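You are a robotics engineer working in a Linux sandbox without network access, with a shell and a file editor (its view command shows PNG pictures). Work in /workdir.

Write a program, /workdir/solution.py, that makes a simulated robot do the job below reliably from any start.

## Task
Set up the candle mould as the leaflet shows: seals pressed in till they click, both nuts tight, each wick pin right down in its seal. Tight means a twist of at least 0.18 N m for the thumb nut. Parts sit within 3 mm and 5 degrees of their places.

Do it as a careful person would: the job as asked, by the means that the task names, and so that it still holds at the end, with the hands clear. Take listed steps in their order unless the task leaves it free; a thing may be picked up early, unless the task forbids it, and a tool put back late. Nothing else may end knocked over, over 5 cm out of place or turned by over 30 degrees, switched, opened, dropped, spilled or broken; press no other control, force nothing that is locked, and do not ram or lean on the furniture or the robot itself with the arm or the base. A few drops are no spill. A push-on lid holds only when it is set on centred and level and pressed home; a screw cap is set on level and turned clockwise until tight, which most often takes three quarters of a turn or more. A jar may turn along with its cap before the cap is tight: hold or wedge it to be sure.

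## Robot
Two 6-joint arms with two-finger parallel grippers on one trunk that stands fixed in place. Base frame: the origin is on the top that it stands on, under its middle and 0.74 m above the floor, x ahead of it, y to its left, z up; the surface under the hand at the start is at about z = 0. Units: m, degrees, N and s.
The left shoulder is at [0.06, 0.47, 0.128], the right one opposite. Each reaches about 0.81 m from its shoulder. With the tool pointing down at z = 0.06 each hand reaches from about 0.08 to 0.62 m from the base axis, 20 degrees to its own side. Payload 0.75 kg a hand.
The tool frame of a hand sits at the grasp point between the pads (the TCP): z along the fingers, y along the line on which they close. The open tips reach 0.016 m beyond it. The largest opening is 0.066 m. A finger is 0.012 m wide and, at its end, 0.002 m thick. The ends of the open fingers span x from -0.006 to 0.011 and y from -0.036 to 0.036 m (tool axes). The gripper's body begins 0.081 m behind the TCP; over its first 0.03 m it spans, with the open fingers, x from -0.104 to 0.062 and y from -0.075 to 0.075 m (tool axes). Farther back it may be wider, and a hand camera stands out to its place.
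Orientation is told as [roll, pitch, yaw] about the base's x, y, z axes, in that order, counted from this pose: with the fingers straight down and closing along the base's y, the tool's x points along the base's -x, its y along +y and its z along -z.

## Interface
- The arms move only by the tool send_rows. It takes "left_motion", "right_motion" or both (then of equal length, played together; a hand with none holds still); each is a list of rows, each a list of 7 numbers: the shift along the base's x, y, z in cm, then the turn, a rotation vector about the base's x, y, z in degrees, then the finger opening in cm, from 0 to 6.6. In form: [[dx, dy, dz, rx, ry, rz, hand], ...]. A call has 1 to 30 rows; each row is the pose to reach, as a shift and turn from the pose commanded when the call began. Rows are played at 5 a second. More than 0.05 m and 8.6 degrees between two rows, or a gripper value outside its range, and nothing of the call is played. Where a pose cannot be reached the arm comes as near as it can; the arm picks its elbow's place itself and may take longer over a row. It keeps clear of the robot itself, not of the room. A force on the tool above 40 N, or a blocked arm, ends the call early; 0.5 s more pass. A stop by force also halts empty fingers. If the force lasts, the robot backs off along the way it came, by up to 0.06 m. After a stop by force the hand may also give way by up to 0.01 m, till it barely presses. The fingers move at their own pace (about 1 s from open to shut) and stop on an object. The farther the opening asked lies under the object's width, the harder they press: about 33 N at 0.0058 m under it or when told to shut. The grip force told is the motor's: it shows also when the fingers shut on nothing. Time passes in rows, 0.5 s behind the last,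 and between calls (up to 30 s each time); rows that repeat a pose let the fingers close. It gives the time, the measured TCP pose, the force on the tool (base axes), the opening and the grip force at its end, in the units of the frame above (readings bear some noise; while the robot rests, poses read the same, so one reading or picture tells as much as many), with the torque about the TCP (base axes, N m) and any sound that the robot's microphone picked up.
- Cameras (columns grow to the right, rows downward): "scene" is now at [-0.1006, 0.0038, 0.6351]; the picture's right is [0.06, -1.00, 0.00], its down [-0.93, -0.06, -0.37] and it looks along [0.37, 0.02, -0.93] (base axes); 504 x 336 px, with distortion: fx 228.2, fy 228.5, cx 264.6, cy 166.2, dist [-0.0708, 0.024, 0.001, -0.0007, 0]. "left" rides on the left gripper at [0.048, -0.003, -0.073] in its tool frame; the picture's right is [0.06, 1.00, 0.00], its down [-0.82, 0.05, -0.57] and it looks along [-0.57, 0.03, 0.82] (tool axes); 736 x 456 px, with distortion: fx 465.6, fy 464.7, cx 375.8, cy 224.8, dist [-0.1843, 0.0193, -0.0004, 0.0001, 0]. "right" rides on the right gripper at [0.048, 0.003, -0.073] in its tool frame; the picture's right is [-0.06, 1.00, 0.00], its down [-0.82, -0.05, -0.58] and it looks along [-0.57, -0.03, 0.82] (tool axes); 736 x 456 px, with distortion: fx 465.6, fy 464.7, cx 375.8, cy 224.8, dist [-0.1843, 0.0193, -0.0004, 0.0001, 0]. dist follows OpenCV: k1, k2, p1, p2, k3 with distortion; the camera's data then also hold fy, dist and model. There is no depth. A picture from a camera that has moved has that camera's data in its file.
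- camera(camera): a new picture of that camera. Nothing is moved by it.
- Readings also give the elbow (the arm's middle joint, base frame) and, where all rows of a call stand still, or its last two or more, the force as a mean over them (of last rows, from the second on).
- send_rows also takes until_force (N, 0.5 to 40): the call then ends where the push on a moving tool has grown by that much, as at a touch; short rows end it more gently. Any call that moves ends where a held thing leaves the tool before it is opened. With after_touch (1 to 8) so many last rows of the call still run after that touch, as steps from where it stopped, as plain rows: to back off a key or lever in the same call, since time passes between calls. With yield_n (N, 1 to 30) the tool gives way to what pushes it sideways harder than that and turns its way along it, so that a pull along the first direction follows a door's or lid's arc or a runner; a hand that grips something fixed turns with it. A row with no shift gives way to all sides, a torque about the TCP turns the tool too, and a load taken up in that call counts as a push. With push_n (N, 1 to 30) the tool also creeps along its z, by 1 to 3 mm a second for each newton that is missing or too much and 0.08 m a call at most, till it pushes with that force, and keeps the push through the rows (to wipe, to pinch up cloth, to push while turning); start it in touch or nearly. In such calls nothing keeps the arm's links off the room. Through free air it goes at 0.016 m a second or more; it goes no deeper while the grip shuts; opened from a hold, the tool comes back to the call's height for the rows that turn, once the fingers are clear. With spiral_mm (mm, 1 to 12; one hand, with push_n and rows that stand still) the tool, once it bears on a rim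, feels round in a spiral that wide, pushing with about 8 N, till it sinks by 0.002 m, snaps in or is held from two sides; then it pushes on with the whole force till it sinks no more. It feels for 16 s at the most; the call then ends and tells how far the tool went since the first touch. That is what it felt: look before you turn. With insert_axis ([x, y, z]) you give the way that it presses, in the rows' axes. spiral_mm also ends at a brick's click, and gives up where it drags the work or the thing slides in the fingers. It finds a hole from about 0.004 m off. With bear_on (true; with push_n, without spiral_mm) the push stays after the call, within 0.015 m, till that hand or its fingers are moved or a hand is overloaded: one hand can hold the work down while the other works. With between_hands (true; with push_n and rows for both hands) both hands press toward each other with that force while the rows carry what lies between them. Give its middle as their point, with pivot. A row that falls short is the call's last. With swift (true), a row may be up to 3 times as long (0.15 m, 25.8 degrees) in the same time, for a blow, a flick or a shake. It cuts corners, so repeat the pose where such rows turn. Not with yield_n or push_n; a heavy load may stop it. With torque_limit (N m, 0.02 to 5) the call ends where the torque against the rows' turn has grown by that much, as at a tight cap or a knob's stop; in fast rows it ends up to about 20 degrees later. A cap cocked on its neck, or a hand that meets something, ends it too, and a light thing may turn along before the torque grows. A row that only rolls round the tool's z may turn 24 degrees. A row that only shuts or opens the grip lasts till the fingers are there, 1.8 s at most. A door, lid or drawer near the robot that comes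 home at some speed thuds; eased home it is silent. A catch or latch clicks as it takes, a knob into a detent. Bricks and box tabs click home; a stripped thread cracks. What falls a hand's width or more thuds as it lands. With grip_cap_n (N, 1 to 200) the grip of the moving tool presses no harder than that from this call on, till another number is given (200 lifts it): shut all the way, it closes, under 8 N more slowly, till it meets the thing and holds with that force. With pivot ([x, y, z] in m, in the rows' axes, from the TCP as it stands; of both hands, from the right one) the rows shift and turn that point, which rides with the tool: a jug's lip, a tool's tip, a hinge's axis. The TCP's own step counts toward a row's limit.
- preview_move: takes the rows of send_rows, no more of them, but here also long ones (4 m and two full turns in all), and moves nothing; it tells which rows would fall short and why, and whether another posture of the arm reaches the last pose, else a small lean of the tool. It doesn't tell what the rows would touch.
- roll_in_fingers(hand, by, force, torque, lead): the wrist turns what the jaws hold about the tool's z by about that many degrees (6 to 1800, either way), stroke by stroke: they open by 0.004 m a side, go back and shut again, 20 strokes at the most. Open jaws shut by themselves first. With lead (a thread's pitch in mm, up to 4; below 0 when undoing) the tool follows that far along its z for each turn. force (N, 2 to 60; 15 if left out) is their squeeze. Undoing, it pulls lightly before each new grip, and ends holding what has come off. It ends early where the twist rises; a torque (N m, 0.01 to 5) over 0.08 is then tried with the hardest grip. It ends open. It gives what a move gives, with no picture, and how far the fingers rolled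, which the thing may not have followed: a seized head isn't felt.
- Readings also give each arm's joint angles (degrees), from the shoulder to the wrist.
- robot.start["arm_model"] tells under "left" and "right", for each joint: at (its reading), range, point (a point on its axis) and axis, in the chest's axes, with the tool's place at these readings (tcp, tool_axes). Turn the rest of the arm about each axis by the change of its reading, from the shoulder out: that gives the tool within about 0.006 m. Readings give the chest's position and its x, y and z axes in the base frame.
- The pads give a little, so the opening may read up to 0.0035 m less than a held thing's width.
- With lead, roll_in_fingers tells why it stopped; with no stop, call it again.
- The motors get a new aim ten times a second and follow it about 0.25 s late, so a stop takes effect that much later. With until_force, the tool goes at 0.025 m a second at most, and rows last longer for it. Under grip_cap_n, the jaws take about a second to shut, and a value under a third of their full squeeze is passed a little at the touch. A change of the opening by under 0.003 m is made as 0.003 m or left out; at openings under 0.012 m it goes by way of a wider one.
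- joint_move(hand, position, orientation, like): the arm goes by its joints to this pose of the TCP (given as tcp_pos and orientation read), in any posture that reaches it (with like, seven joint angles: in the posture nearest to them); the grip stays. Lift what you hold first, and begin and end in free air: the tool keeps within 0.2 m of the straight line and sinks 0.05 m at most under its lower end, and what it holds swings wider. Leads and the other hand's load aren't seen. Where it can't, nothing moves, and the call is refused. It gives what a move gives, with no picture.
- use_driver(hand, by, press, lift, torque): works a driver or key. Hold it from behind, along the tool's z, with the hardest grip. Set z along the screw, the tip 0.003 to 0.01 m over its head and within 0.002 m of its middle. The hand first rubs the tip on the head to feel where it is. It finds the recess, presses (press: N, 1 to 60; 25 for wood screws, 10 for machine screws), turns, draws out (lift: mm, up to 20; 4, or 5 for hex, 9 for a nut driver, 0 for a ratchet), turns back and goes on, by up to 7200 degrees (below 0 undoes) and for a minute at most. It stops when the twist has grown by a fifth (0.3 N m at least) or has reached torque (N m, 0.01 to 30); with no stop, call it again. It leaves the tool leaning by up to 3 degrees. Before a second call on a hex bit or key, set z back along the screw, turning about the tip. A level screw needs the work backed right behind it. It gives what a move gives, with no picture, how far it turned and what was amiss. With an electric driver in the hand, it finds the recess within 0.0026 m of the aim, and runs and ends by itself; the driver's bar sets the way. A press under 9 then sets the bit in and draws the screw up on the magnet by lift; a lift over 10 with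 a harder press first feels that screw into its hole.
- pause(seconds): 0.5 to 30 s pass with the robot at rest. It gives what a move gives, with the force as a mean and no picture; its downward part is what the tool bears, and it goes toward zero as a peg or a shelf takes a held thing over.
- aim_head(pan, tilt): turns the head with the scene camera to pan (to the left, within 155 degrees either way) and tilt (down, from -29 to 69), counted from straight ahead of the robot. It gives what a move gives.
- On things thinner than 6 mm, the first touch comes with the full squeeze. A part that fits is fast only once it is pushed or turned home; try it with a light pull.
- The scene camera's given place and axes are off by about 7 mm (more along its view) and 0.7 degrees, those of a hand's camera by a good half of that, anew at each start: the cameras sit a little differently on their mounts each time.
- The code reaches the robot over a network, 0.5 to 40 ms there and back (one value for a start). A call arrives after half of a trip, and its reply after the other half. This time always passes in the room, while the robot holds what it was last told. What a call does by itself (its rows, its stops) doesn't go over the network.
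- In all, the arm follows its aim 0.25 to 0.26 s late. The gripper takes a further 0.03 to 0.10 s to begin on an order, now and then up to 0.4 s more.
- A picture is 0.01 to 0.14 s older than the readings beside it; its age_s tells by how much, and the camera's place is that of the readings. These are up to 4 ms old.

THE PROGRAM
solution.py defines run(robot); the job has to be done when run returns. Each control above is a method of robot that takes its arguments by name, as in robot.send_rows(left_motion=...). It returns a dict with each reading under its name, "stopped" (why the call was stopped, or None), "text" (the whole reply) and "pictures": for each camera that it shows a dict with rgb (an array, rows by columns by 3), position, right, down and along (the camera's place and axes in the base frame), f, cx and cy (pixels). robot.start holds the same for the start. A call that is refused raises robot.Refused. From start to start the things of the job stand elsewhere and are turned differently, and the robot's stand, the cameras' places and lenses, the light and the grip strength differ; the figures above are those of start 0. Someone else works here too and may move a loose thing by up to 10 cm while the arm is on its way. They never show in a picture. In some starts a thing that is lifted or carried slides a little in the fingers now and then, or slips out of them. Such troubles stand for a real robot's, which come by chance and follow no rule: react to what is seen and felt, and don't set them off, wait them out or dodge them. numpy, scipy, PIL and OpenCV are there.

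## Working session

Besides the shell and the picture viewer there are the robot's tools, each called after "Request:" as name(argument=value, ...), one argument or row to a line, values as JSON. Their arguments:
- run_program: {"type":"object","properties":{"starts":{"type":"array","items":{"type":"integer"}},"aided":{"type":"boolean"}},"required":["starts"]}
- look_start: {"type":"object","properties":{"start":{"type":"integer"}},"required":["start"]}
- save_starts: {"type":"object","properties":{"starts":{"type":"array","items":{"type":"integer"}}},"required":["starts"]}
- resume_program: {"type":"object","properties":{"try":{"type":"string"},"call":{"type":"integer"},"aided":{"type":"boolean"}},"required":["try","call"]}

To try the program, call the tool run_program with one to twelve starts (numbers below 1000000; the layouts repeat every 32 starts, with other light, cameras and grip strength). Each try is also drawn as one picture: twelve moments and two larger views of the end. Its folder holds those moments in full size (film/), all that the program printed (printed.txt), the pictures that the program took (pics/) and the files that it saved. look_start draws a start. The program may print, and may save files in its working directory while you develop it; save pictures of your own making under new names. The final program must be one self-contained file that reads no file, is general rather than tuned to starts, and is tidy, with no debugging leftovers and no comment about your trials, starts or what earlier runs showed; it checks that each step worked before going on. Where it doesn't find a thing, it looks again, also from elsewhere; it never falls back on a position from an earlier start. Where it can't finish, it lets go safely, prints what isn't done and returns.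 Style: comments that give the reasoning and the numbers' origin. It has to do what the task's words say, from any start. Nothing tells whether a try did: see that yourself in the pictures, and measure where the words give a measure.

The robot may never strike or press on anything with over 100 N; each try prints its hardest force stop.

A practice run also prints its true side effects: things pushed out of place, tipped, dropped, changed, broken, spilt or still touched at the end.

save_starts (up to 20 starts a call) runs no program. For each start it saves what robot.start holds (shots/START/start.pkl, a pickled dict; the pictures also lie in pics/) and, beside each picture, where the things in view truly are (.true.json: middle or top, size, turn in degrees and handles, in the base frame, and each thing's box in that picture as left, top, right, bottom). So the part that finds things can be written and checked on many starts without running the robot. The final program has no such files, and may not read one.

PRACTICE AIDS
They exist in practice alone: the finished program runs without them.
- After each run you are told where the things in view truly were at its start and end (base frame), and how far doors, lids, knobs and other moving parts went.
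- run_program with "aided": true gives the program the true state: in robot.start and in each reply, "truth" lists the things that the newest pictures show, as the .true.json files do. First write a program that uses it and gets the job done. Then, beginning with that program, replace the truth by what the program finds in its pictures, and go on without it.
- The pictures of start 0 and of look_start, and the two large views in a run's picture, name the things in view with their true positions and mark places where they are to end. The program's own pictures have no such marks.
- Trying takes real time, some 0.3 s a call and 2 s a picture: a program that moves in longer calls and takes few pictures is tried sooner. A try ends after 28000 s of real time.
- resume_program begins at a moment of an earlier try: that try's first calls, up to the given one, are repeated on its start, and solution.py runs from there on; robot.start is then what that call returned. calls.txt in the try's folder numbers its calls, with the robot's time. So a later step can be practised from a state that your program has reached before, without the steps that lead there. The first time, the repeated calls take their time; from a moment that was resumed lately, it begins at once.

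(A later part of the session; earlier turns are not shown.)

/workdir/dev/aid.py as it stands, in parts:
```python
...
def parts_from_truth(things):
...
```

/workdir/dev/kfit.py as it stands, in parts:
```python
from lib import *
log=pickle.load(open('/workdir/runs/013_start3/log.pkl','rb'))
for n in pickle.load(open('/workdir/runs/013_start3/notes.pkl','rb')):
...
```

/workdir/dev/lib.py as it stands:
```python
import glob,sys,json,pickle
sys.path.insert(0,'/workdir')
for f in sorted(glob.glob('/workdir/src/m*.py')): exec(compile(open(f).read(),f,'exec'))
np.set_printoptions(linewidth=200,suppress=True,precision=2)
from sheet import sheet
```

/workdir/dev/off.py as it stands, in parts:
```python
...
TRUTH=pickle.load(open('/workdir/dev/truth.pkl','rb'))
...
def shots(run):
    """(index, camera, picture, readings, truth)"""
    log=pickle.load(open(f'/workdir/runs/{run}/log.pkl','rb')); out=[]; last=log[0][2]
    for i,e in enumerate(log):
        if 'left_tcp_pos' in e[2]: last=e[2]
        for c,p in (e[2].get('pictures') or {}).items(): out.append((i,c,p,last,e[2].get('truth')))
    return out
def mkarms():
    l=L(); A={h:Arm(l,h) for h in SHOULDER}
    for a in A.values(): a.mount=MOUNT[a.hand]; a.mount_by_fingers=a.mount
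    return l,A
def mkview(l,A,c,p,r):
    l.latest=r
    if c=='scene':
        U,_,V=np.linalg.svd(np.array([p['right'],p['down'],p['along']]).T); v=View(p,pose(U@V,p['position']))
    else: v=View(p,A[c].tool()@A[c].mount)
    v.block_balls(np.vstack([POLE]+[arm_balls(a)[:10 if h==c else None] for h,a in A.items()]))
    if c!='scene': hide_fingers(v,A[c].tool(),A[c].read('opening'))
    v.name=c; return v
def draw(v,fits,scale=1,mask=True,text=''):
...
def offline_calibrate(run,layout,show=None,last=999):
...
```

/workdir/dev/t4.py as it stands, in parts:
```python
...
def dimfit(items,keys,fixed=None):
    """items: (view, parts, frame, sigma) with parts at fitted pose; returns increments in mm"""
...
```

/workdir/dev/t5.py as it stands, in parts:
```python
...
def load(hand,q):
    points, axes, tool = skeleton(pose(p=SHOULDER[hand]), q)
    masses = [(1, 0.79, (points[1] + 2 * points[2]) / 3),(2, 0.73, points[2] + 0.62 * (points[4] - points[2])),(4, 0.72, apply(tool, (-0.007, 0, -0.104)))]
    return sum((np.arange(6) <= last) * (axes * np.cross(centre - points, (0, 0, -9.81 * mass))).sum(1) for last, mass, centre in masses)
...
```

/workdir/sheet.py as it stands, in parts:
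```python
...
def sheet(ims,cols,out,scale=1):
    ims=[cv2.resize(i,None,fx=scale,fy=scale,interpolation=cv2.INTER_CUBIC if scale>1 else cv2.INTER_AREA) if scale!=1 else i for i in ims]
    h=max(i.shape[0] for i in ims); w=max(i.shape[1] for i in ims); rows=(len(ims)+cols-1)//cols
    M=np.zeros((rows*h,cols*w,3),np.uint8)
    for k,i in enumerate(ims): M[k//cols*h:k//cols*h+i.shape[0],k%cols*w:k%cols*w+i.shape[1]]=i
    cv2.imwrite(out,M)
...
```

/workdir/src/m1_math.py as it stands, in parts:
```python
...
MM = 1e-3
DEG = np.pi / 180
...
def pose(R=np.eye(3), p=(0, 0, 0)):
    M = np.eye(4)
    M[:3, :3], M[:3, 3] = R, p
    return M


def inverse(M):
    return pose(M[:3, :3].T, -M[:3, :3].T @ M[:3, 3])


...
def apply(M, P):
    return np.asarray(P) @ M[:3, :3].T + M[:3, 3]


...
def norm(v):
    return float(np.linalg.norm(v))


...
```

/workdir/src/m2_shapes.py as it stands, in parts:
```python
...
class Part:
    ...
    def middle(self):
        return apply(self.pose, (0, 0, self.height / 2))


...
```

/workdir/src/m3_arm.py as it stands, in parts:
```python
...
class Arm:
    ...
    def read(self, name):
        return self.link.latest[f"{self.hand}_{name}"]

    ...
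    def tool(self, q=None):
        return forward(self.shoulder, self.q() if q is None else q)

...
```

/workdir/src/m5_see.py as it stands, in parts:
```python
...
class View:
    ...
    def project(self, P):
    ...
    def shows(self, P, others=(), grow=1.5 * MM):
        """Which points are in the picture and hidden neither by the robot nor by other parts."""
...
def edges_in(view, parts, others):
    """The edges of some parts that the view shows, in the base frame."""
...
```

View /workdir/v/a.png

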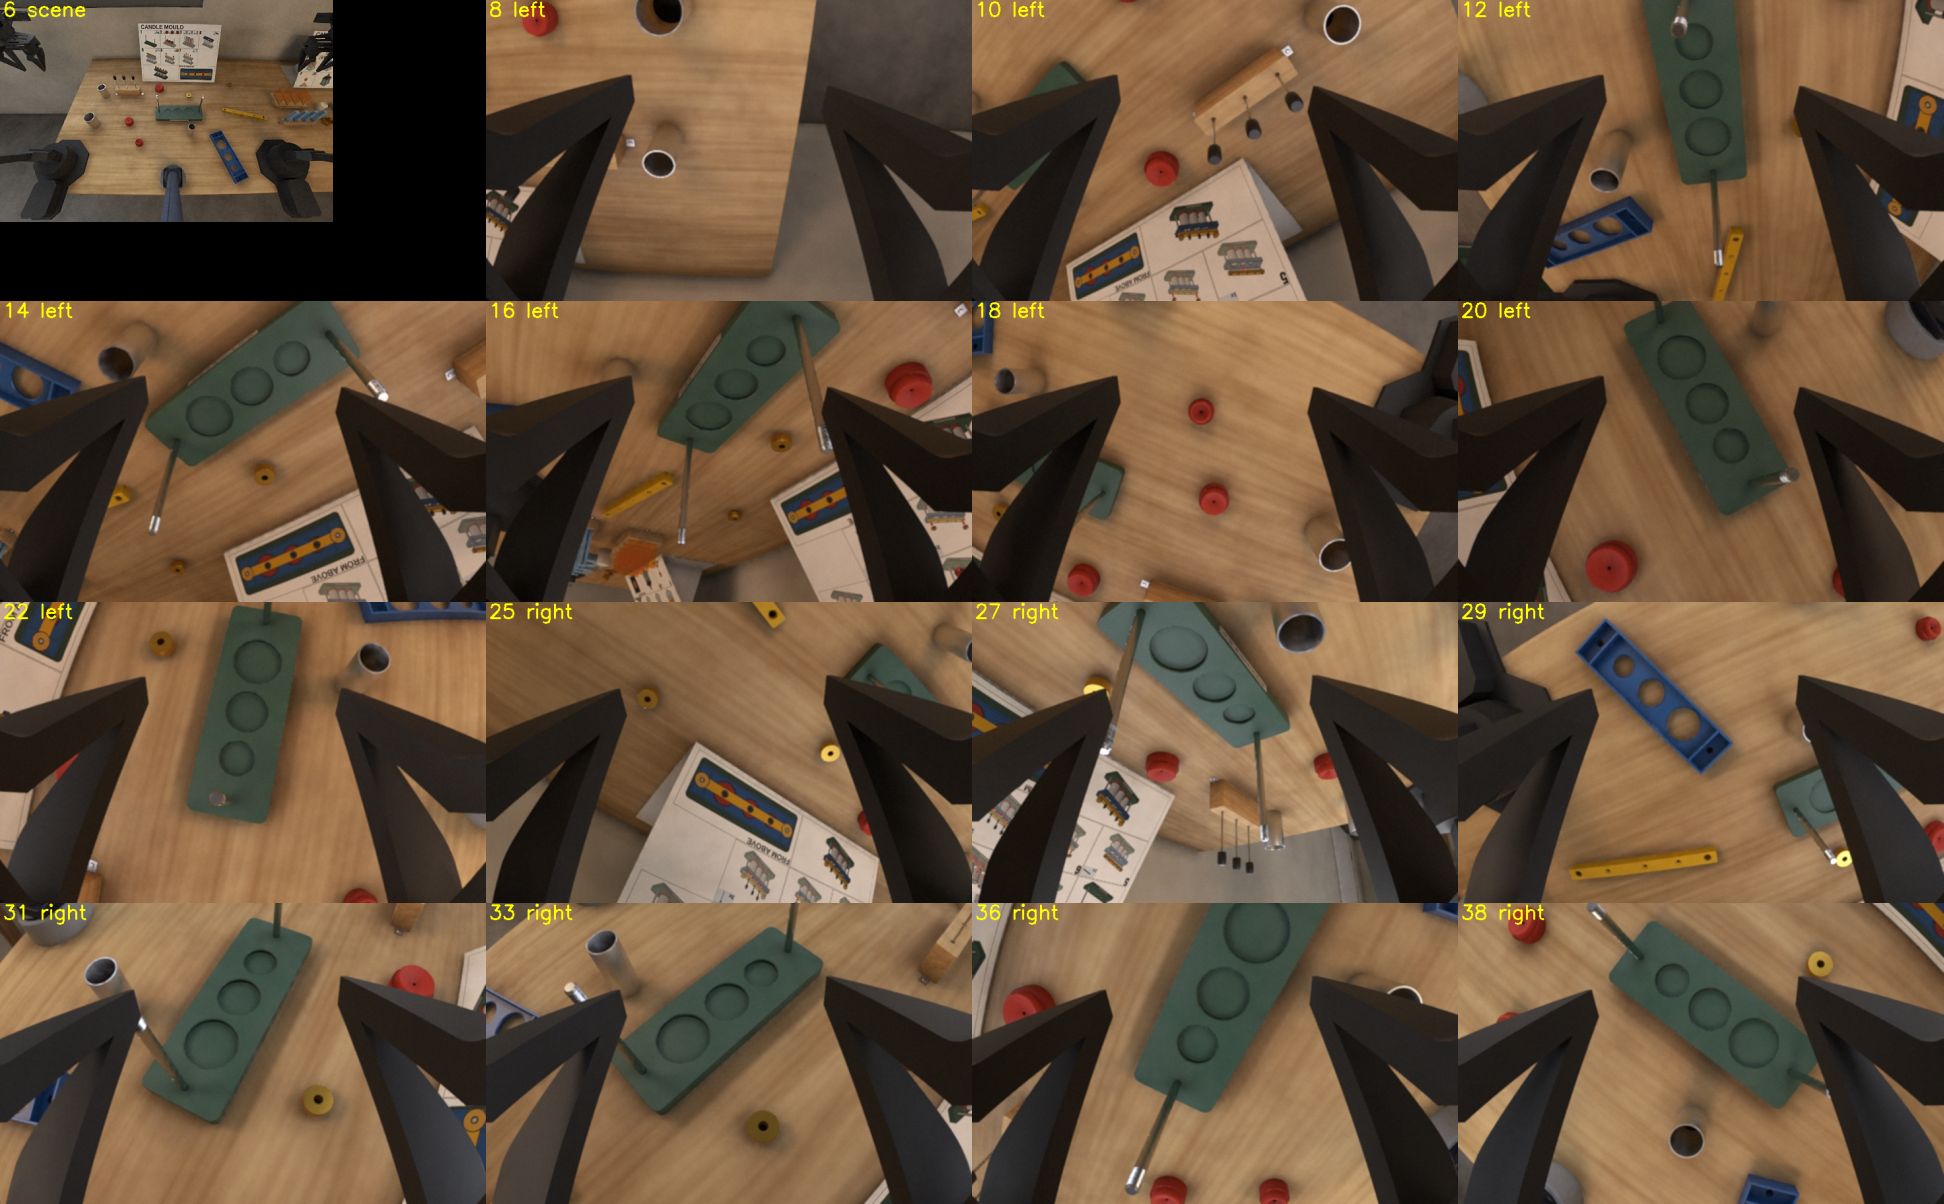

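```bash
cd /workdir; cat > dev/c1.py <<'E'
from off import *
def false(v):
    c=v.cues; im=np.zeros(v.rgb.shape,np.float32)
    for k,col in dict(red=(0,0,1),green=(0,.7,0),blue=(1,.2,0),yellow=(0,1,1),white=(.6,.6,.6)).items(): im+=c[k][...,None]*np.array(col)
    return np.uint8(np.clip(im,0,255))
if __name__=='__main__':
  ims=[]
  for s in (0,1,4,7,8,12,14,20,25,30):
    S=shots(f'020_start{s}'); l,A=mkarms()
    i,c,p,r,_=[x for x in S if x[1]=='scene'][1]
    v=mkview(l,A,c,p,r); ims+=[v.rgb[:,:,::-1],false(v)]
  sheet(ims,4,'v/a.png',1)
E
cd dev; sed -i "s#'v/a.png'#'/workdir/v/a.png'#" c1.py; python3 c1.py
```

```text
(no output)
```

View /workdir/v/a.png

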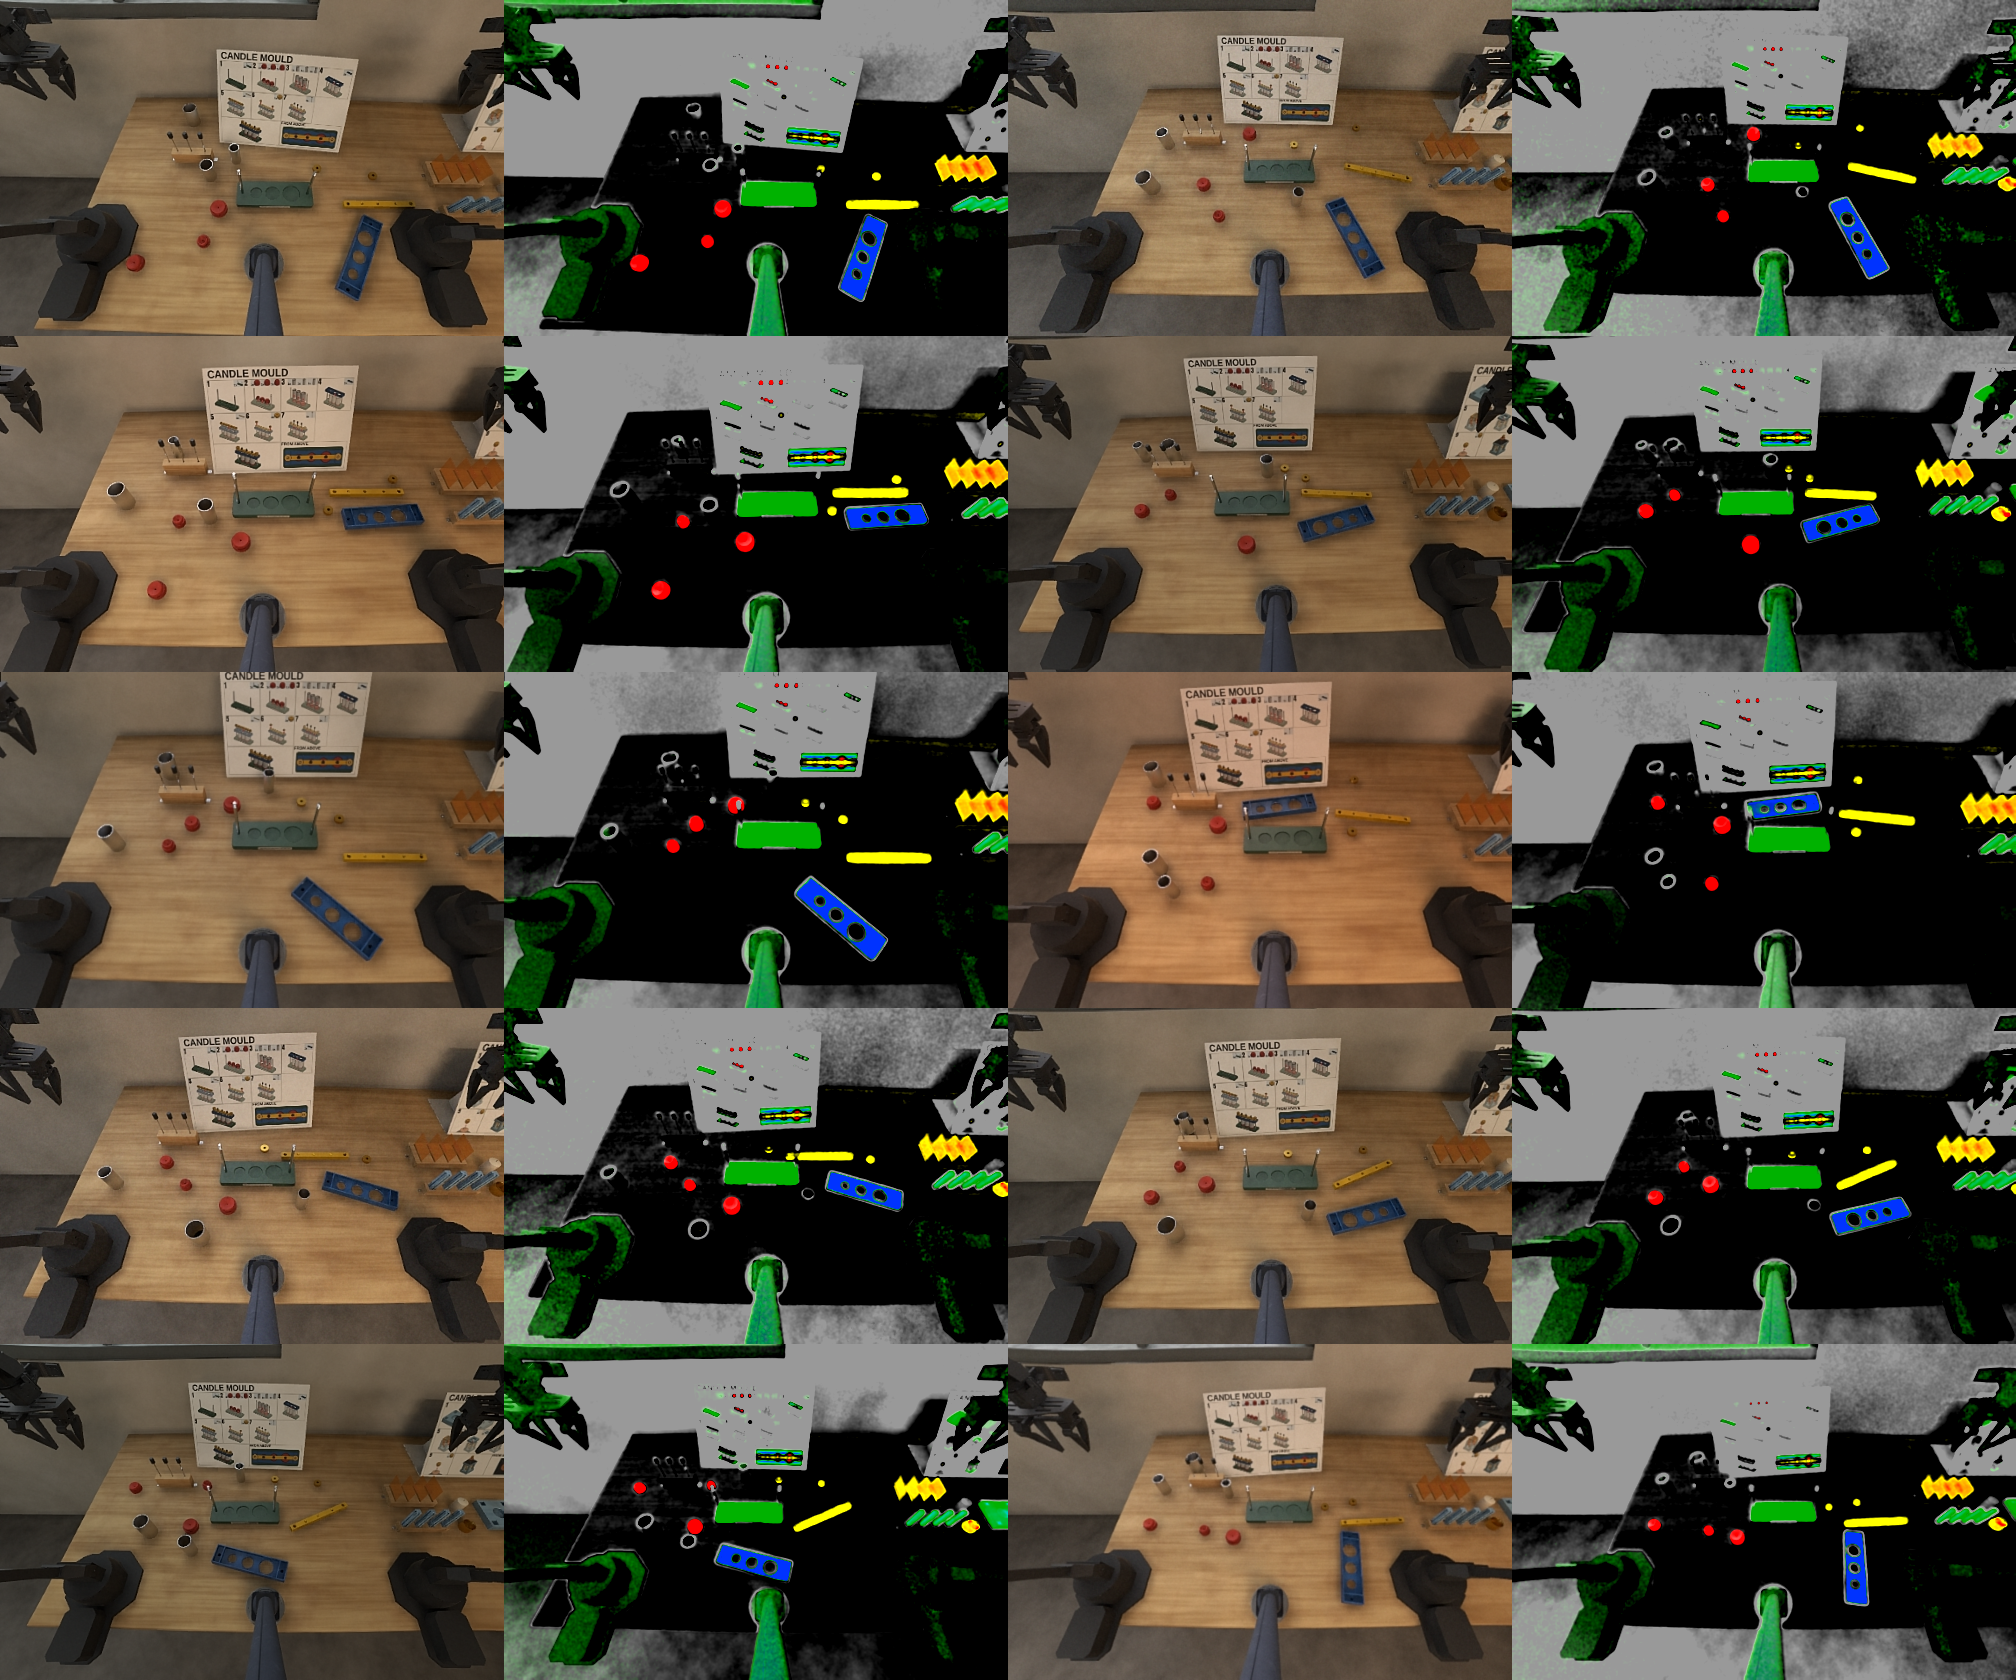

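```bash
cd /workdir/dev; cat > c2.py <<'E'
from c1 import *
ims=[]
for s,idx in ((0,(3,9)),(4,(2,10)),(7,(5,12)),(12,(1,9)),(25,(4,11)),(30,(6,13))):
    S=[x for x in shots(f'020_start{s}') if x[0]>0 and x[1]!='scene']; l,A=mkarms()
    for k in idx:
        i,c,p,r,_=S[k]
        v=mkview(l,A,c,p,r); ims+=[v.rgb[:,:,::-1],false(v)]
sheet(ims,4,'/workdir/v/a.png',.6)
E
python3 c2.py
```

```text
(no output)
```

View /workdir/v/a.png

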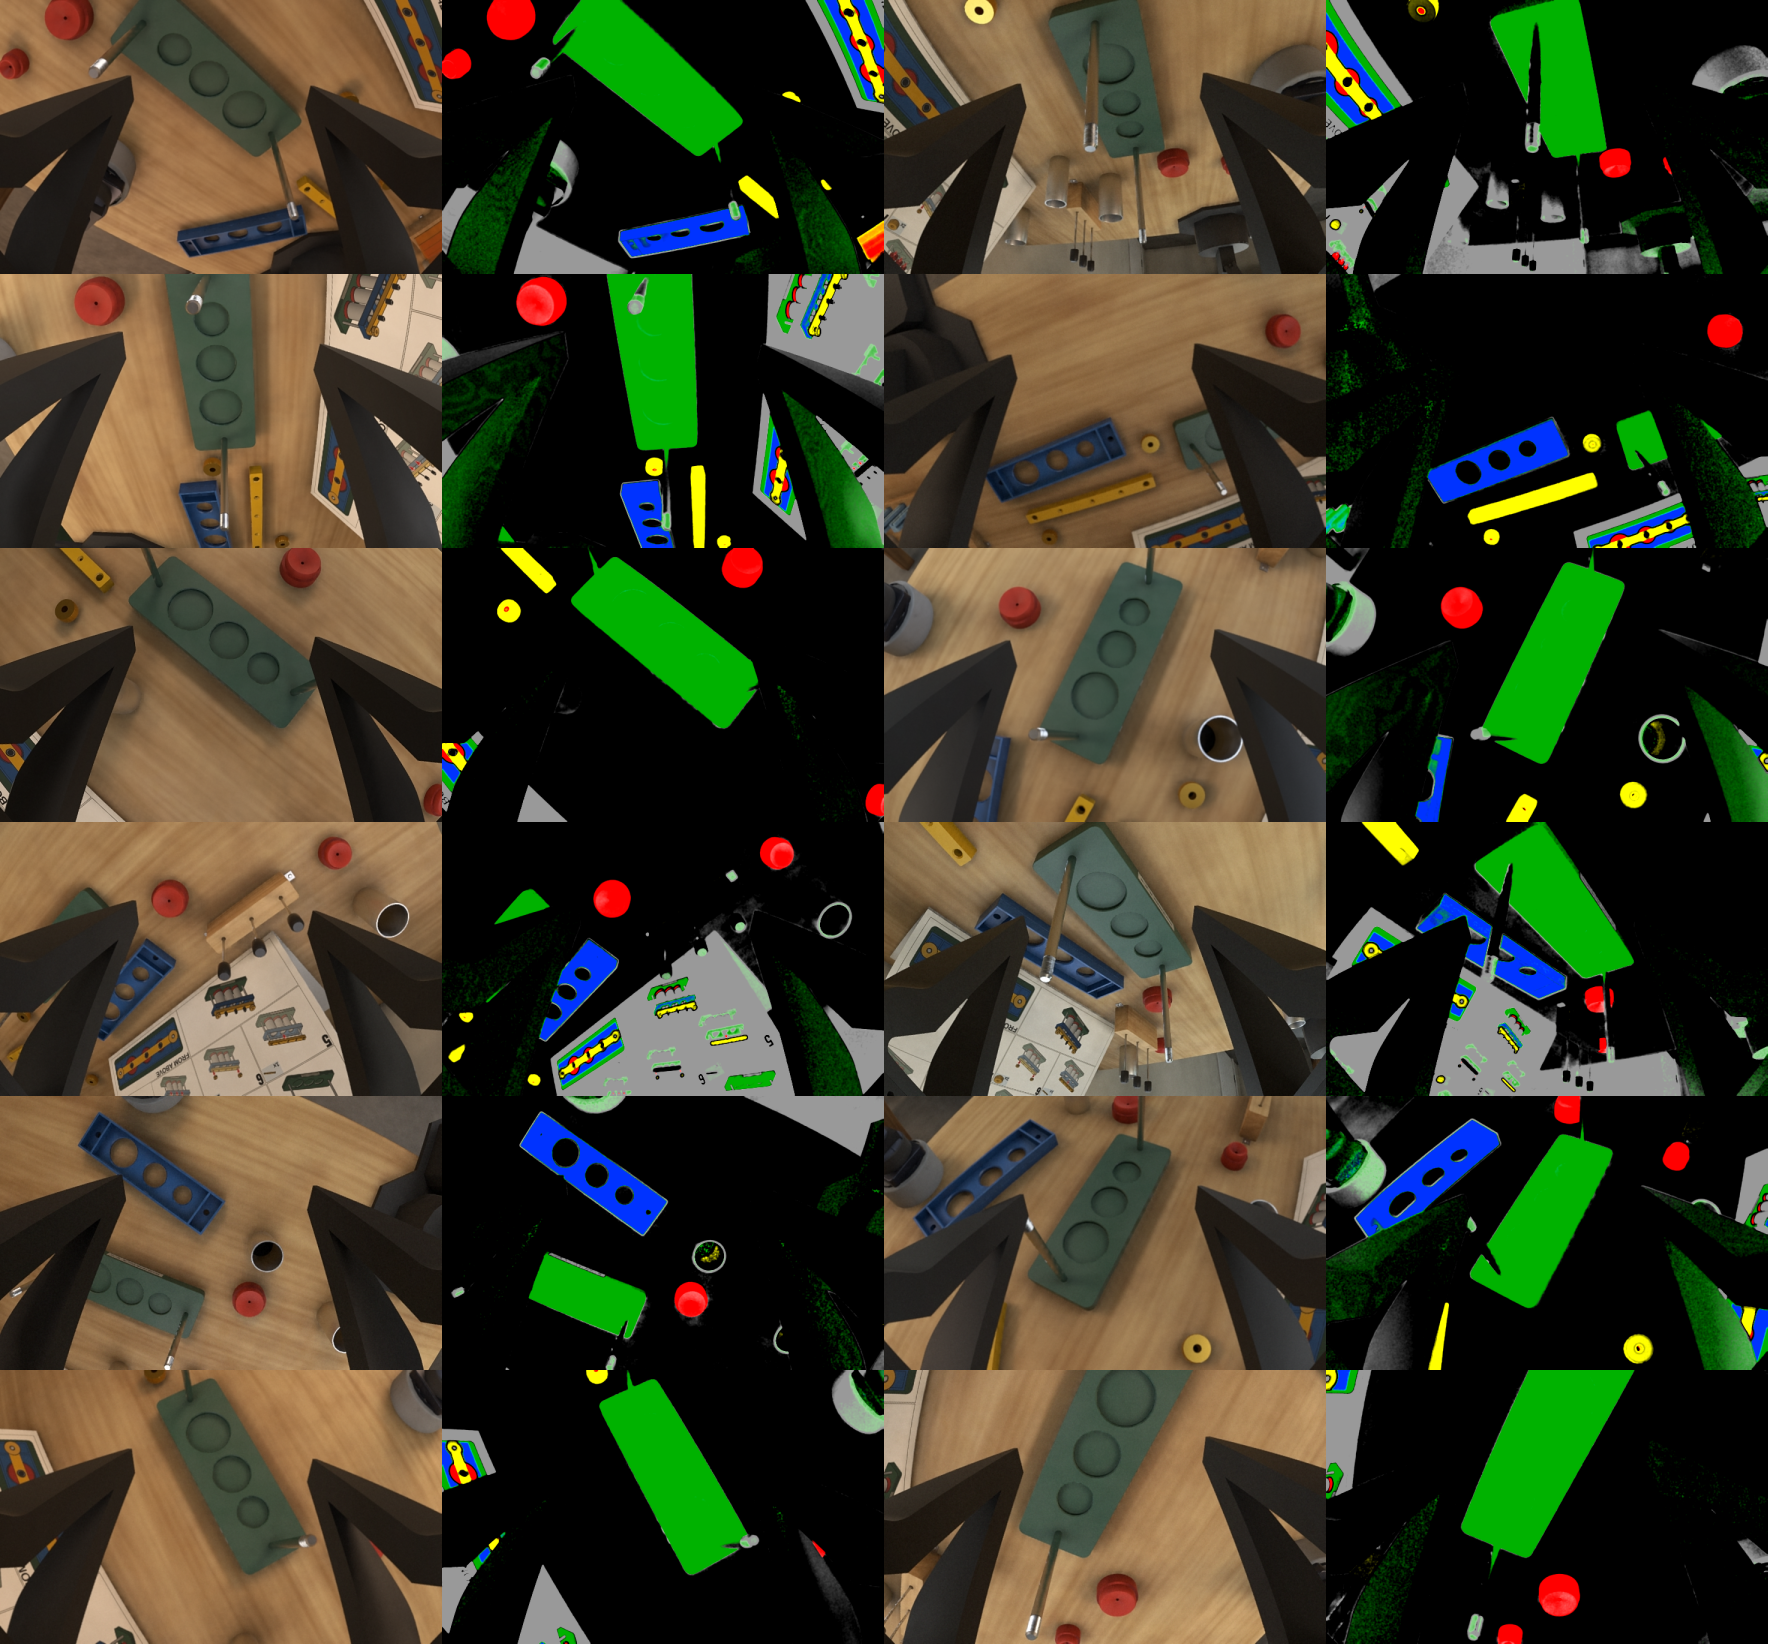

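```bash
cd /workdir/dev; cat > c3.py <<'E'
from off import *
C={}
for s in (0,1,4,7,8,12,14,20,25,30):
    S,l,A,parts,base,true,sights,mis=offline_calibrate(f'020_start{s}',s)
    C[s]=({h:(a.offset,a.shoulder,a.mount) for h,a in A.items()},base.pose,true)
    print(s,mis.round(1))
pickle.dump(C,open('cal020.pkl','wb'))
E
time python3 c3.py
cat > c4.py <<'E'
from off import *
from t4 import dimfit
CAL=pickle.load(open('/workdir/dev/cal020.pkl','rb'))
def views020(s,scene=False):
    S=shots(f'020_start{s}'); l,A=mkarms(); cal,B,true=CAL[s]
    for h,a in A.items(): a.offset,a.shoulder,a.mount=cal[h]
    G=B@inverse(true); parts=parts_from_truth(TRUTH[s])
    for p in parts: p.pose=G@p.pose
    for i,c,p,r,T in S:
        if i==0 or (c=='scene')!=scene: continue
        v=mkview(l,A,c,p,r); v.i=i; yield v,parts
def crop(v,f,part,half,text='',scale=4):
    c=np.int32(v.project(part.middle() if part.kind not in('tube','pin') else apply(part.pose,(0,0,part.height-.01)))); im=cv2.copyMakeBorder(draw(v,[f],scale,False),*[half*scale]*4,0); x,y=np.clip(c,0,v.size-1)*scale
    im=im[y:y+2*half*scale,x:x+2*half*scale].copy(); cv2.putText(im,text,(2,14),0,.5,(0,255,255),1); return im
if __name__=='__main__':
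    kind=sys.argv[1]; keys=sys.argv[2].split(','); items=[]; ims=[]
    for s in CAL:
        for v,parts in views020(s):
            used=False
            for p in parts:
                if p.kind!=kind: continue
                rest=[o for o in parts if o is not p]
                if v.shows(apply(p.pose,p.corners),rest).mean()<.9 or norm(p.middle()-v.pose[:3,3])>(.34 if p.round else .45): continue
                q=Part(p.kind,p.size,p.pose); sig=[5*MM,5*MM,.5*MM,.001,.001,.03 if not p.round else 1e-4]
                f=Fit(v,edges_in(v,[q],rest),q.pose,sig,(6*MM,6*MM,0,0,0,0 if p.round else 2*DEG)); q.pose=f.motion@q.pose
                if len(ims)<48 and (len(items)%2==0): ims.append(crop(v,f,q,50 if p.round else 160,'%d/%d '%(s,v.i)+' '.join('%.2f'%x for x in f.supports)+' d%.1f'%norm(f.x[:2]/MM),2 if p.round else 1))
                v.others=(); 
                if f.support>.3 and len(items)<70: items.append((v,q,sig))
    print(len(items))
    sheet(ims,8 if ims[0].shape[0]<300 else 6,'/workdir/v/a.png')
    for k in range(4): dimfit(items,keys)
E
time python3 c4.py seal fr,fz,pr,pz,hz,hr
```

```text
0 [0.7 0.7 0.7 6.6 0.6 0.4 0.5 0.3 4.8 0.9 0.4 1. ]
1 [0.7 0.9 0.5 0.4 1.1 0.9 0.5 0.6 0.4 0.8]
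4 [0.5 0.8 0.8 1.  0.6 0.9 0.9 1.  0.6 0.5]
7 [0.4 0.4 0.5 0.7 1.2 0.9 0.6 0.7 0.7 0.7]
8 [0.5 0.8 0.5 0.7 0.3 0.7 0.5 0.5 0.5 0.4]
12 [0.7 0.6 0.6 0.4 1.1 0.5 0.6 0.9 0.5 0.7]
14 [0.4 0.6 0.6 0.6 0.6 0.7 0.3 0.5 0.8 0.5]
20 [0.8 0.6 0.6 0.8 0.6 0.5 0.6 0.6 0.4 0.8]
25 [0.8 0.3 0.3 0.8 0.5 1.1 0.8 0.3 0.8 0.8 0.3]
30 [0.7 0.6 0.5 0.4 1.7 0.7 0.2 0.4 0.6 0.5]
9
{'fr': 0.82, 'fz': 15.4, 'pr': -3.84, 'pz': 28.61, 'hz': 18.28, 'hr': 1.63} sd [0.07 0.64 1.   2.7  0.51 0.1 ] res 0.37
{'fr': 0.84, 'fz': 15.45, 'pr': -3.01, 'pz': 25.21, 'hz': 18.16, 'hr': 1.65} sd [0.06 0.5  0.66 1.57 0.31 0.07] res 0.24
{'fr': 0.84, 'fz': 15.46, 'pr': -2.37, 'pz': 23.87, 'hz': 18.21, 'hr': 1.65} sd [0.06 0.5  0.6  1.04 0.31 0.07] res 0.16
{'fr': 0.84, 'fz': 15.5, 'pr': -2.38, 'pz': 23.9, 'hz': 18.22, 'hr': 1.65} sd [0.06 0.52 0.57 0.96 0.31 0.07] res 0.15
real	0m25.782s
user	0m25.838s
sys	0m1.505s

real	0m5.878s
user	0m5.647s
sys	0m0.420s
```

View /workdir/v/a.png

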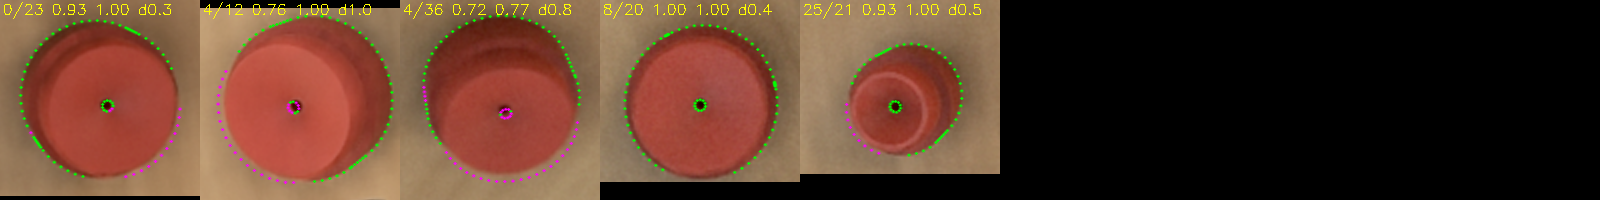

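```bash
cd /workdir; python3 - <<'E'
import sys; sys.path.insert(0,'dev')
from off import *
ims=[]
for run,idx in (('013_start3',(5,50,89,17,58,97,20,61,100,121,127,130)),):
  for i,c,p,r,_ in shots(run):
    if i in idx:
        im=np.ascontiguousarray((255*(p['rgb'][:,:,::-1]/255.)**.75).astype(np.uint8)); cv2.putText(im,f'{i} {c}',(4,24),0,1,(0,255,255),2); ims.append(im)
sheet(ims,3,'v/a.png',0.8)
E
```

```text
(no output)
```

View /workdir/v/a.png

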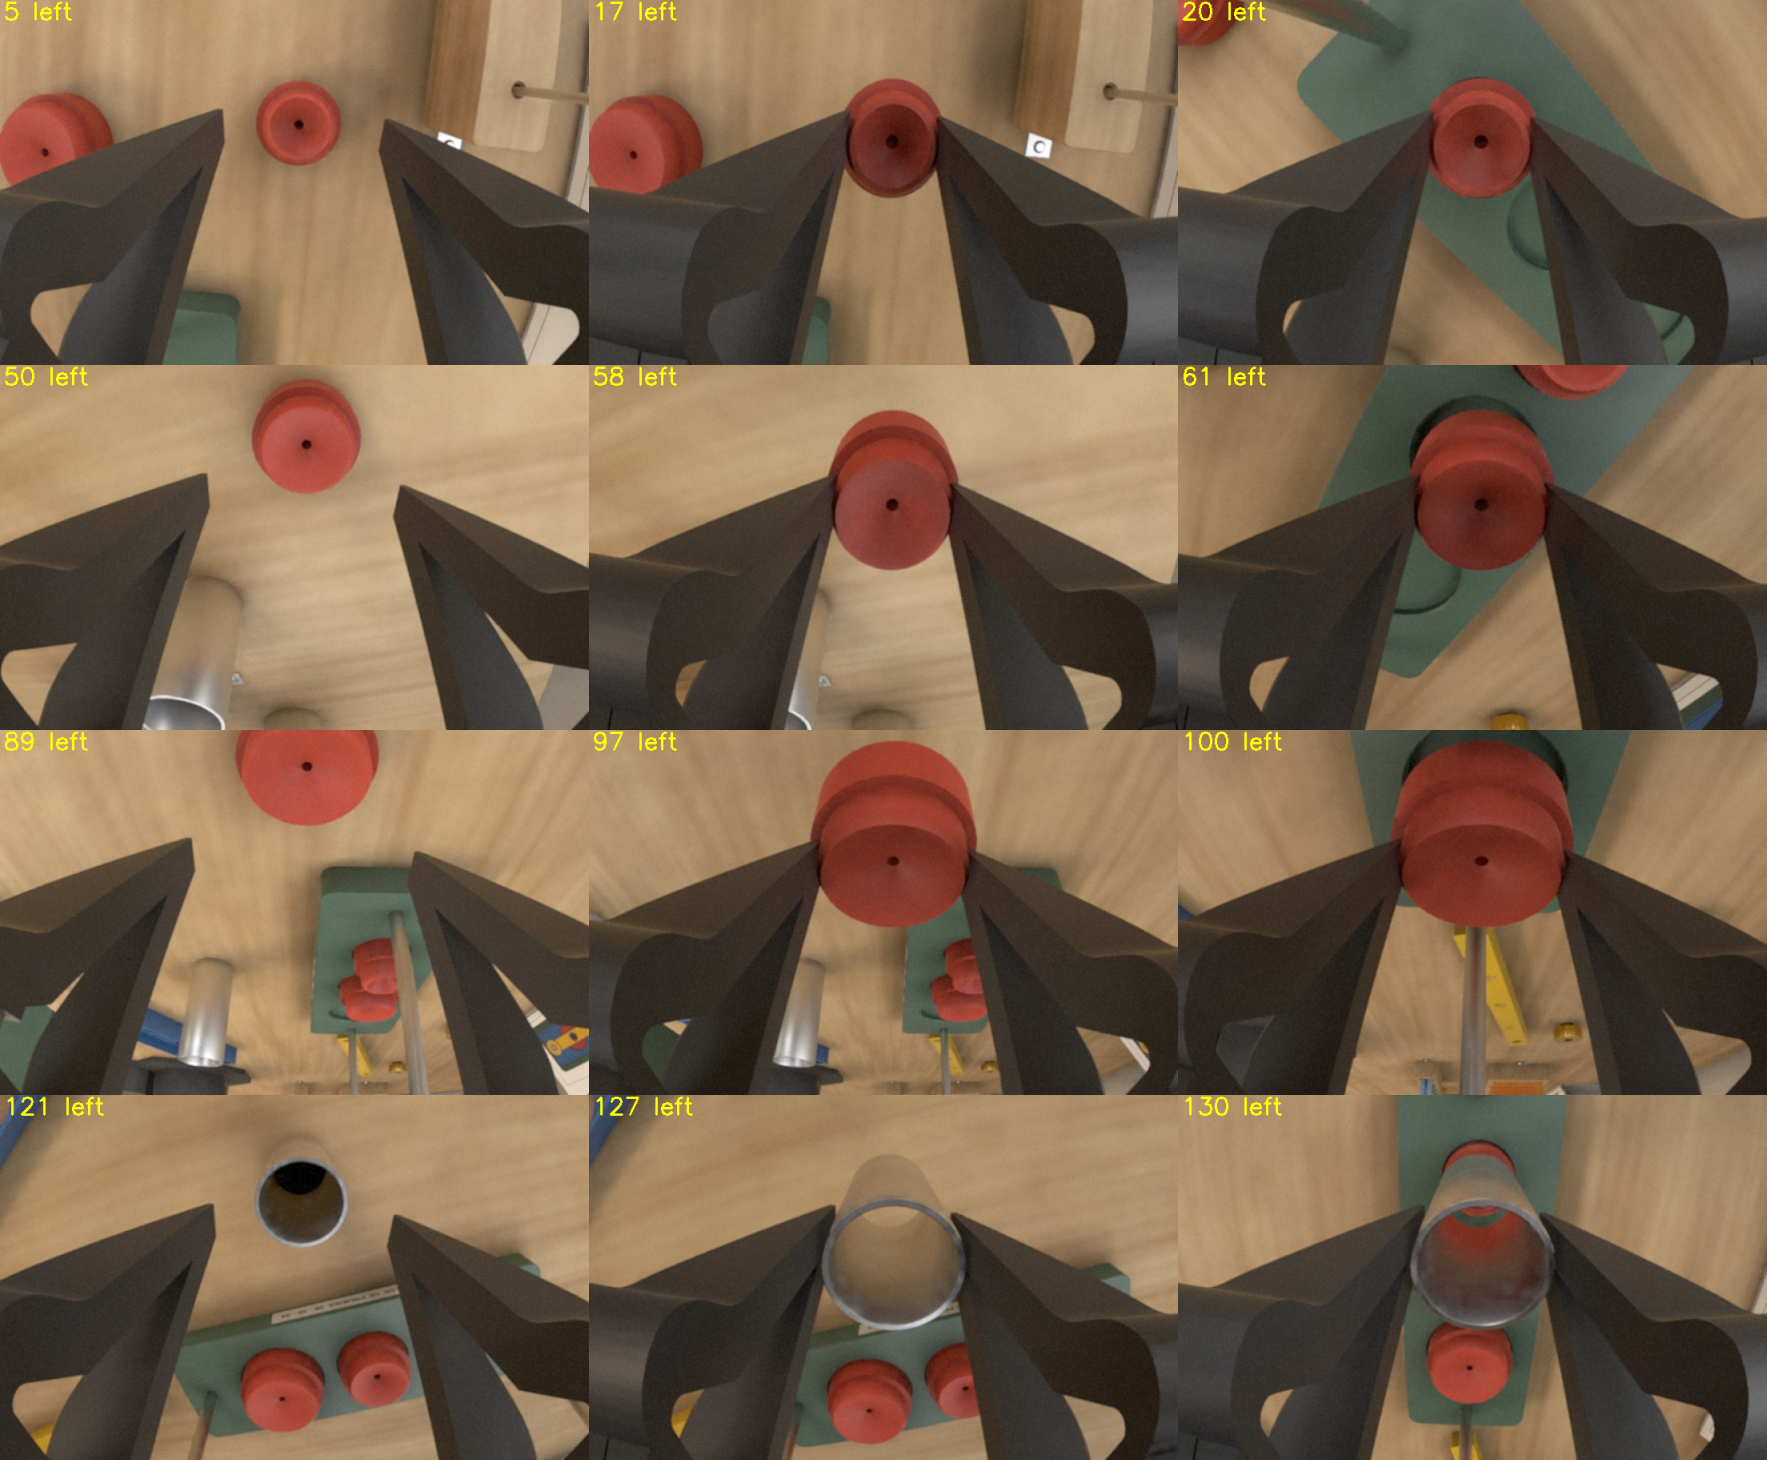

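```bash
cd /workdir/dev; python3 - <<'E'
import pickle
T=pickle.load(open('truth.pkl','rb'))
for t in T[3]: print(t)
E
cat > c5.py <<'E'
from c4 import *
CAL3,B3=pickle.load(open('/workdir/dev/cal3.pkl','rb'))
def views3(run,idx=None):
    l,A=mkarms()
    for h,a in A.items(): a.offset,a.shoulder,a.mount=CAL3[h]
    P=parts_from_truth(TRUTH[3]); G=B3@inverse([p for p in P if p.kind=='base'][0].pose)
    for i,c,p,r,T in shots(run):
        if i==0 or c=='scene' or (idx and i not in idx): continue
        v=mkview(l,A,c,p,r); v.i=i; v.arm=A[c]; v.tool=A[c].tool(); v.opening=A[c].read('opening')
        T=T if isinstance(T,list) else T['things'] if T else TRUTH[3]
        parts=parts_from_truth(T)
        for q in parts: q.pose=G@q.pose
        yield v,parts
def gather(kind,size,far,runs3=('013_start3',),cap=60,zsig=.5*MM,zmax=.02):
    items=[]; ims=[]
    gens=[views3(r) for r in runs3]+[views020(s) for s in CAL]
    for g in gens:
        for v,parts in g:
            for p in parts:
                if p.kind!=kind or (size is not None and p.size!=size) or p.pose[2,3]>zmax: continue
                rest=[o for o in parts if o is not p]
                if v.shows(apply(p.pose,p.corners),rest).mean()<.8 or norm(p.middle()-v.pose[:3,3])>far: continue
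                q=Part(p.kind,p.size,p.pose); sig=[5*MM,5*MM,zsig,.001,.001,.03 if not p.round else 1e-4]
                f=Fit(v,edges_in(v,[q],rest),q.pose,sig,(6*MM,6*MM,0,0,0,0 if p.round else 2*DEG)); q.pose=f.motion@q.pose
                if f.support>.3 and len(items)<cap: items.append((v,q,sig)); v.others=()
        if len(items)>=cap: break
    return items
def show(items,half,scale,n=24,cols=8):
    ims=[]
    for v,q,sig in items[::max(1,len(items)//n)][:n]:
        f=Fit(v,edges_in(v,[q],[]),q.pose,sig,(0,)*6); ims.append(crop(v,f,q,half,'%d '%(v.i)+' '.join('%.2f'%x for x in f.supports),scale))
    return ims
if __name__=='__main__':
    ims=[]
    for size in range(3):
        items=gather('seal',size,.42); print(len(items)); D.update(pz=25)
        for k in range(5): dimfit(items,'fr,fz,pr,pz,hz,hr'.split(','))
        ims+=show(items,60,2,14)
    sheet(ims,7,'/workdir/v/a.png')
E
time python3 c5.py
```

```text
{'name': 'small mould tube', 'centre': [0.186, -0.037, 0.038], 'size': [0.032, 0.032, 0.075], 'yaw': 42.0, 'tilt': 0, 'foot_top_z': [0.0, 0.075], 'box': [274, 165, 289, 191]}
{'name': 'medium mould tube', 'centre': [0.362, 0.322, 0.038], 'size': [0.04, 0.04, 0.075], 'yaw': -71.0, 'tilt': 0, 'foot_top_z': [0.0, 0.075], 'box': [134, 106, 159, 135]}
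{'name': 'large mould tube', 'centre': [0.504, 0.338, 0.038], 'size': [0.048, 0.048, 0.075], 'yaw': -180.0, 'tilt': 0, 'foot_top_z': [0.0, 0.075], 'box': [139, 66, 164, 97]}
{'name': 'pouring pan', 'centre': [0.093, -0.201, 0.011], 'size': [0.222, 0.058, 0.022], 'yaw': -63.0, 'tilt': 0, 'foot_top_z': [0.0, 0.022], 'box': [304, 187, 397, 253]}
{'name': 'wick bridge', 'centre': [0.332, -0.279, 0.008], 'size': [0.222, 0.018, 0.016], 'yaw': -75.0, 'tilt': 0, 'foot_top_z': [0.0, 0.016], 'box': [328, 121, 405, 148]}
{'name': 'wick pin', 'centre': [0.436, 0.284, 0.072], 'size': [0.014, 0.014, 0.133], 'yaw': -90.0, 'tilt': 1, 'foot_top_z': [0.005, 0.138], 'box': [151, 72, 165, 98]}
{'name': 'wick pin', 'centre': [0.436, 0.24, 0.072], 'size': [0.014, 0.014, 0.133], 'yaw': -90.0, 'tilt': 1, 'foot_top_z': [0.005, 0.138], 'box': [168, 71, 181, 97]}
{'name': 'wick pin', 'centre': [0.436, 0.194, 0.072], 'size': [0.014, 0.014, 0.133], 'yaw': -90.0, 'tilt': 1, 'foot_top_z': [0.005, 0.138]}
{'name': 'small seal', 'centre': [0.366, 0.173, 0.014], 'size': [0.034, 0.034, 0.027], 'yaw': -88.0, 'tilt': 0, 'foot_top_z': [0.0, 0.027], 'box': [197, 118, 210, 132]}
{'name': 'medium seal', 'centre': [0.278, 0.397, 0.014], 'size': [0.042, 0.042, 0.027], 'yaw': 4.0, 'tilt': 0, 'foot_top_z': [0.0, 0.027], 'box': [109, 145, 127, 161]}
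{'name': 'large seal', 'centre': [0.257, 0.154, 0.014], 'size': [0.05, 0.05, 0.027], 'yaw': 137.0, 'tilt': 0, 'foot_top_z': [0.0, 0.027], 'box': [197, 149, 217, 169]}
{'name': 'thumb nut', 'centre': [0.432, -0.175, 0.008], 'size': [0.028, 0.028, 0.016], 'yaw': 72.0, 'tilt': 0, 'foot_top_z': [0.0, 0.016], 'box': [321, 100, 330, 110]}
{'name': 'thumb nut', 'centre': [0.407, -0.365, 0.008], 'size': [0.028, 0.028, 0.016], 'yaw': -162.0, 'tilt': 0, 'foot_top_z': [0.0, 0.016], 'box': [386, 107, 397, 118]}
{'name': 'mould base', 'centre': [0.305, -0.03, 0.076], 'size': [0.23, 0.08, 0.152], 'yaw': -90.0, 'tilt': 0, 'foot_top_z': [0.0, 0.152], 'box': [233, 108, 324, 157]}
{'name': 'mould leaflet', 'centre': [0.604, 0.032, 0.133], 'size': [0.42, 0.193, 0.265], 'yaw': -89.0, 'tilt': 0, 'foot_top_z': [0.0, 0.265], 'box': [174, -12, 334, 90]}
16
{'fr': 0.83, 'fz': 15.26, 'pr': -2.51, 'pz': 24.16, 'hz': 18.25, 'hr': 1.67} sd [0.06 0.48 0.26 0.51 0.34 0.06] res 0.37
{'fr': 0.84, 'fz': 15.3, 'pr': -2.53, 'pz': 24.08, 'hz': 18.12, 'hr': 1.68} sd [0.05 0.43 0.29 0.47 0.23 0.05] res 0.17
{'fr': 0.83, 'fz': 15.28, 'pr': -2.54, 'pz': 24.09, 'hz': 18.11, 'hr': 1.68} sd [0.05 0.42 0.3  0.48 0.23 0.05] res 0.16
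{'fr': 0.83, 'fz': 15.25, 'pr': -2.55, 'pz': 24.11, 'hz': 18.12, 'hr': 1.68} sd [0.05 0.42 0.3  0.47 0.23 0.05] res 0.16
{'fr': 0.82, 'fz': 15.26, 'pr': -2.55, 'pz': 24.1, 'hz': 18.12, 'hr': 1.68} sd [0.05 0.42 0.3  0.48 0.23 0.05] res 0.16
7
{'fr': 0.81, 'fz': 15.51, 'pr': -2.11, 'pz': 23.56, 'hz': 18.17, 'hr': 1.68} sd [0.08 0.66 0.64 1.28 0.42 0.08] res 0.21
{'fr': 0.81, 'fz': 15.58, 'pr': -2.09, 'pz': 23.47, 'hz': 18.2, 'hr': 1.68} sd [0.08 0.64 0.59 1.1  0.41 0.07] res 0.17
{'fr': 0.81, 'fz': 15.61, 'pr': -2.15, 'pz': 23.58, 'hz': 18.21, 'hr': 1.69} sd [0.08 0.65 0.59 1.1  0.41 0.07] res 0.16
{'fr': 0.81, 'fz': 15.59, 'pr': -2.17, 'pz': 23.63, 'hz': 18.21, 'hr': 1.69} sd [0.08 0.65 0.61 1.11 0.41 0.07] res 0.17
{'fr': 0.8, 'fz': 15.59, 'pr': -2.23, 'pz': 23.73, 'hz': 18.22, 'hr': 1.69} sd [0.08 0.64 0.61 1.11 0.41 0.07] res 0.16
24
{'fr': 0.75, 'fz': 15.43, 'pr': -2.89, 'pz': 24.87, 'hz': 18.09, 'hr': 1.62} sd [0.04 0.37 0.2  0.31 0.17 0.05] res 0.28
{'fr': 0.76, 'fz': 15.52, 'pr': -3.03, 'pz': 24.96, 'hz': 18.14, 'hr': 1.61} sd [0.04 0.3  0.2  0.3  0.17 0.05] res 0.17
{'fr': 0.76, 'fz': 15.55, 'pr': -3.09, 'pz': 25.03, 'hz': 18.15, 'hr': 1.6} sd [0.04 0.3  0.21 0.31 0.17 0.05] res 0.16
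{'fr': 0.76, 'fz': 15.56, 'pr': -3.12, 'pz': 25.08, 'hz': 18.16, 'hr': 1.61} sd [0.04 0.29 0.21 0.31 0.17 0.05] res 0.16
{'fr': 0.75, 'fz': 15.56, 'pr': -3.14, 'pz': 25.12, 'hz': 18.17, 'hr': 1.6} sd [0.04 0.29 0.21 0.31 0.17 0.05] res 0.15
real	0m21.348s
user	0m20.583s
sys	0m1.056s
```

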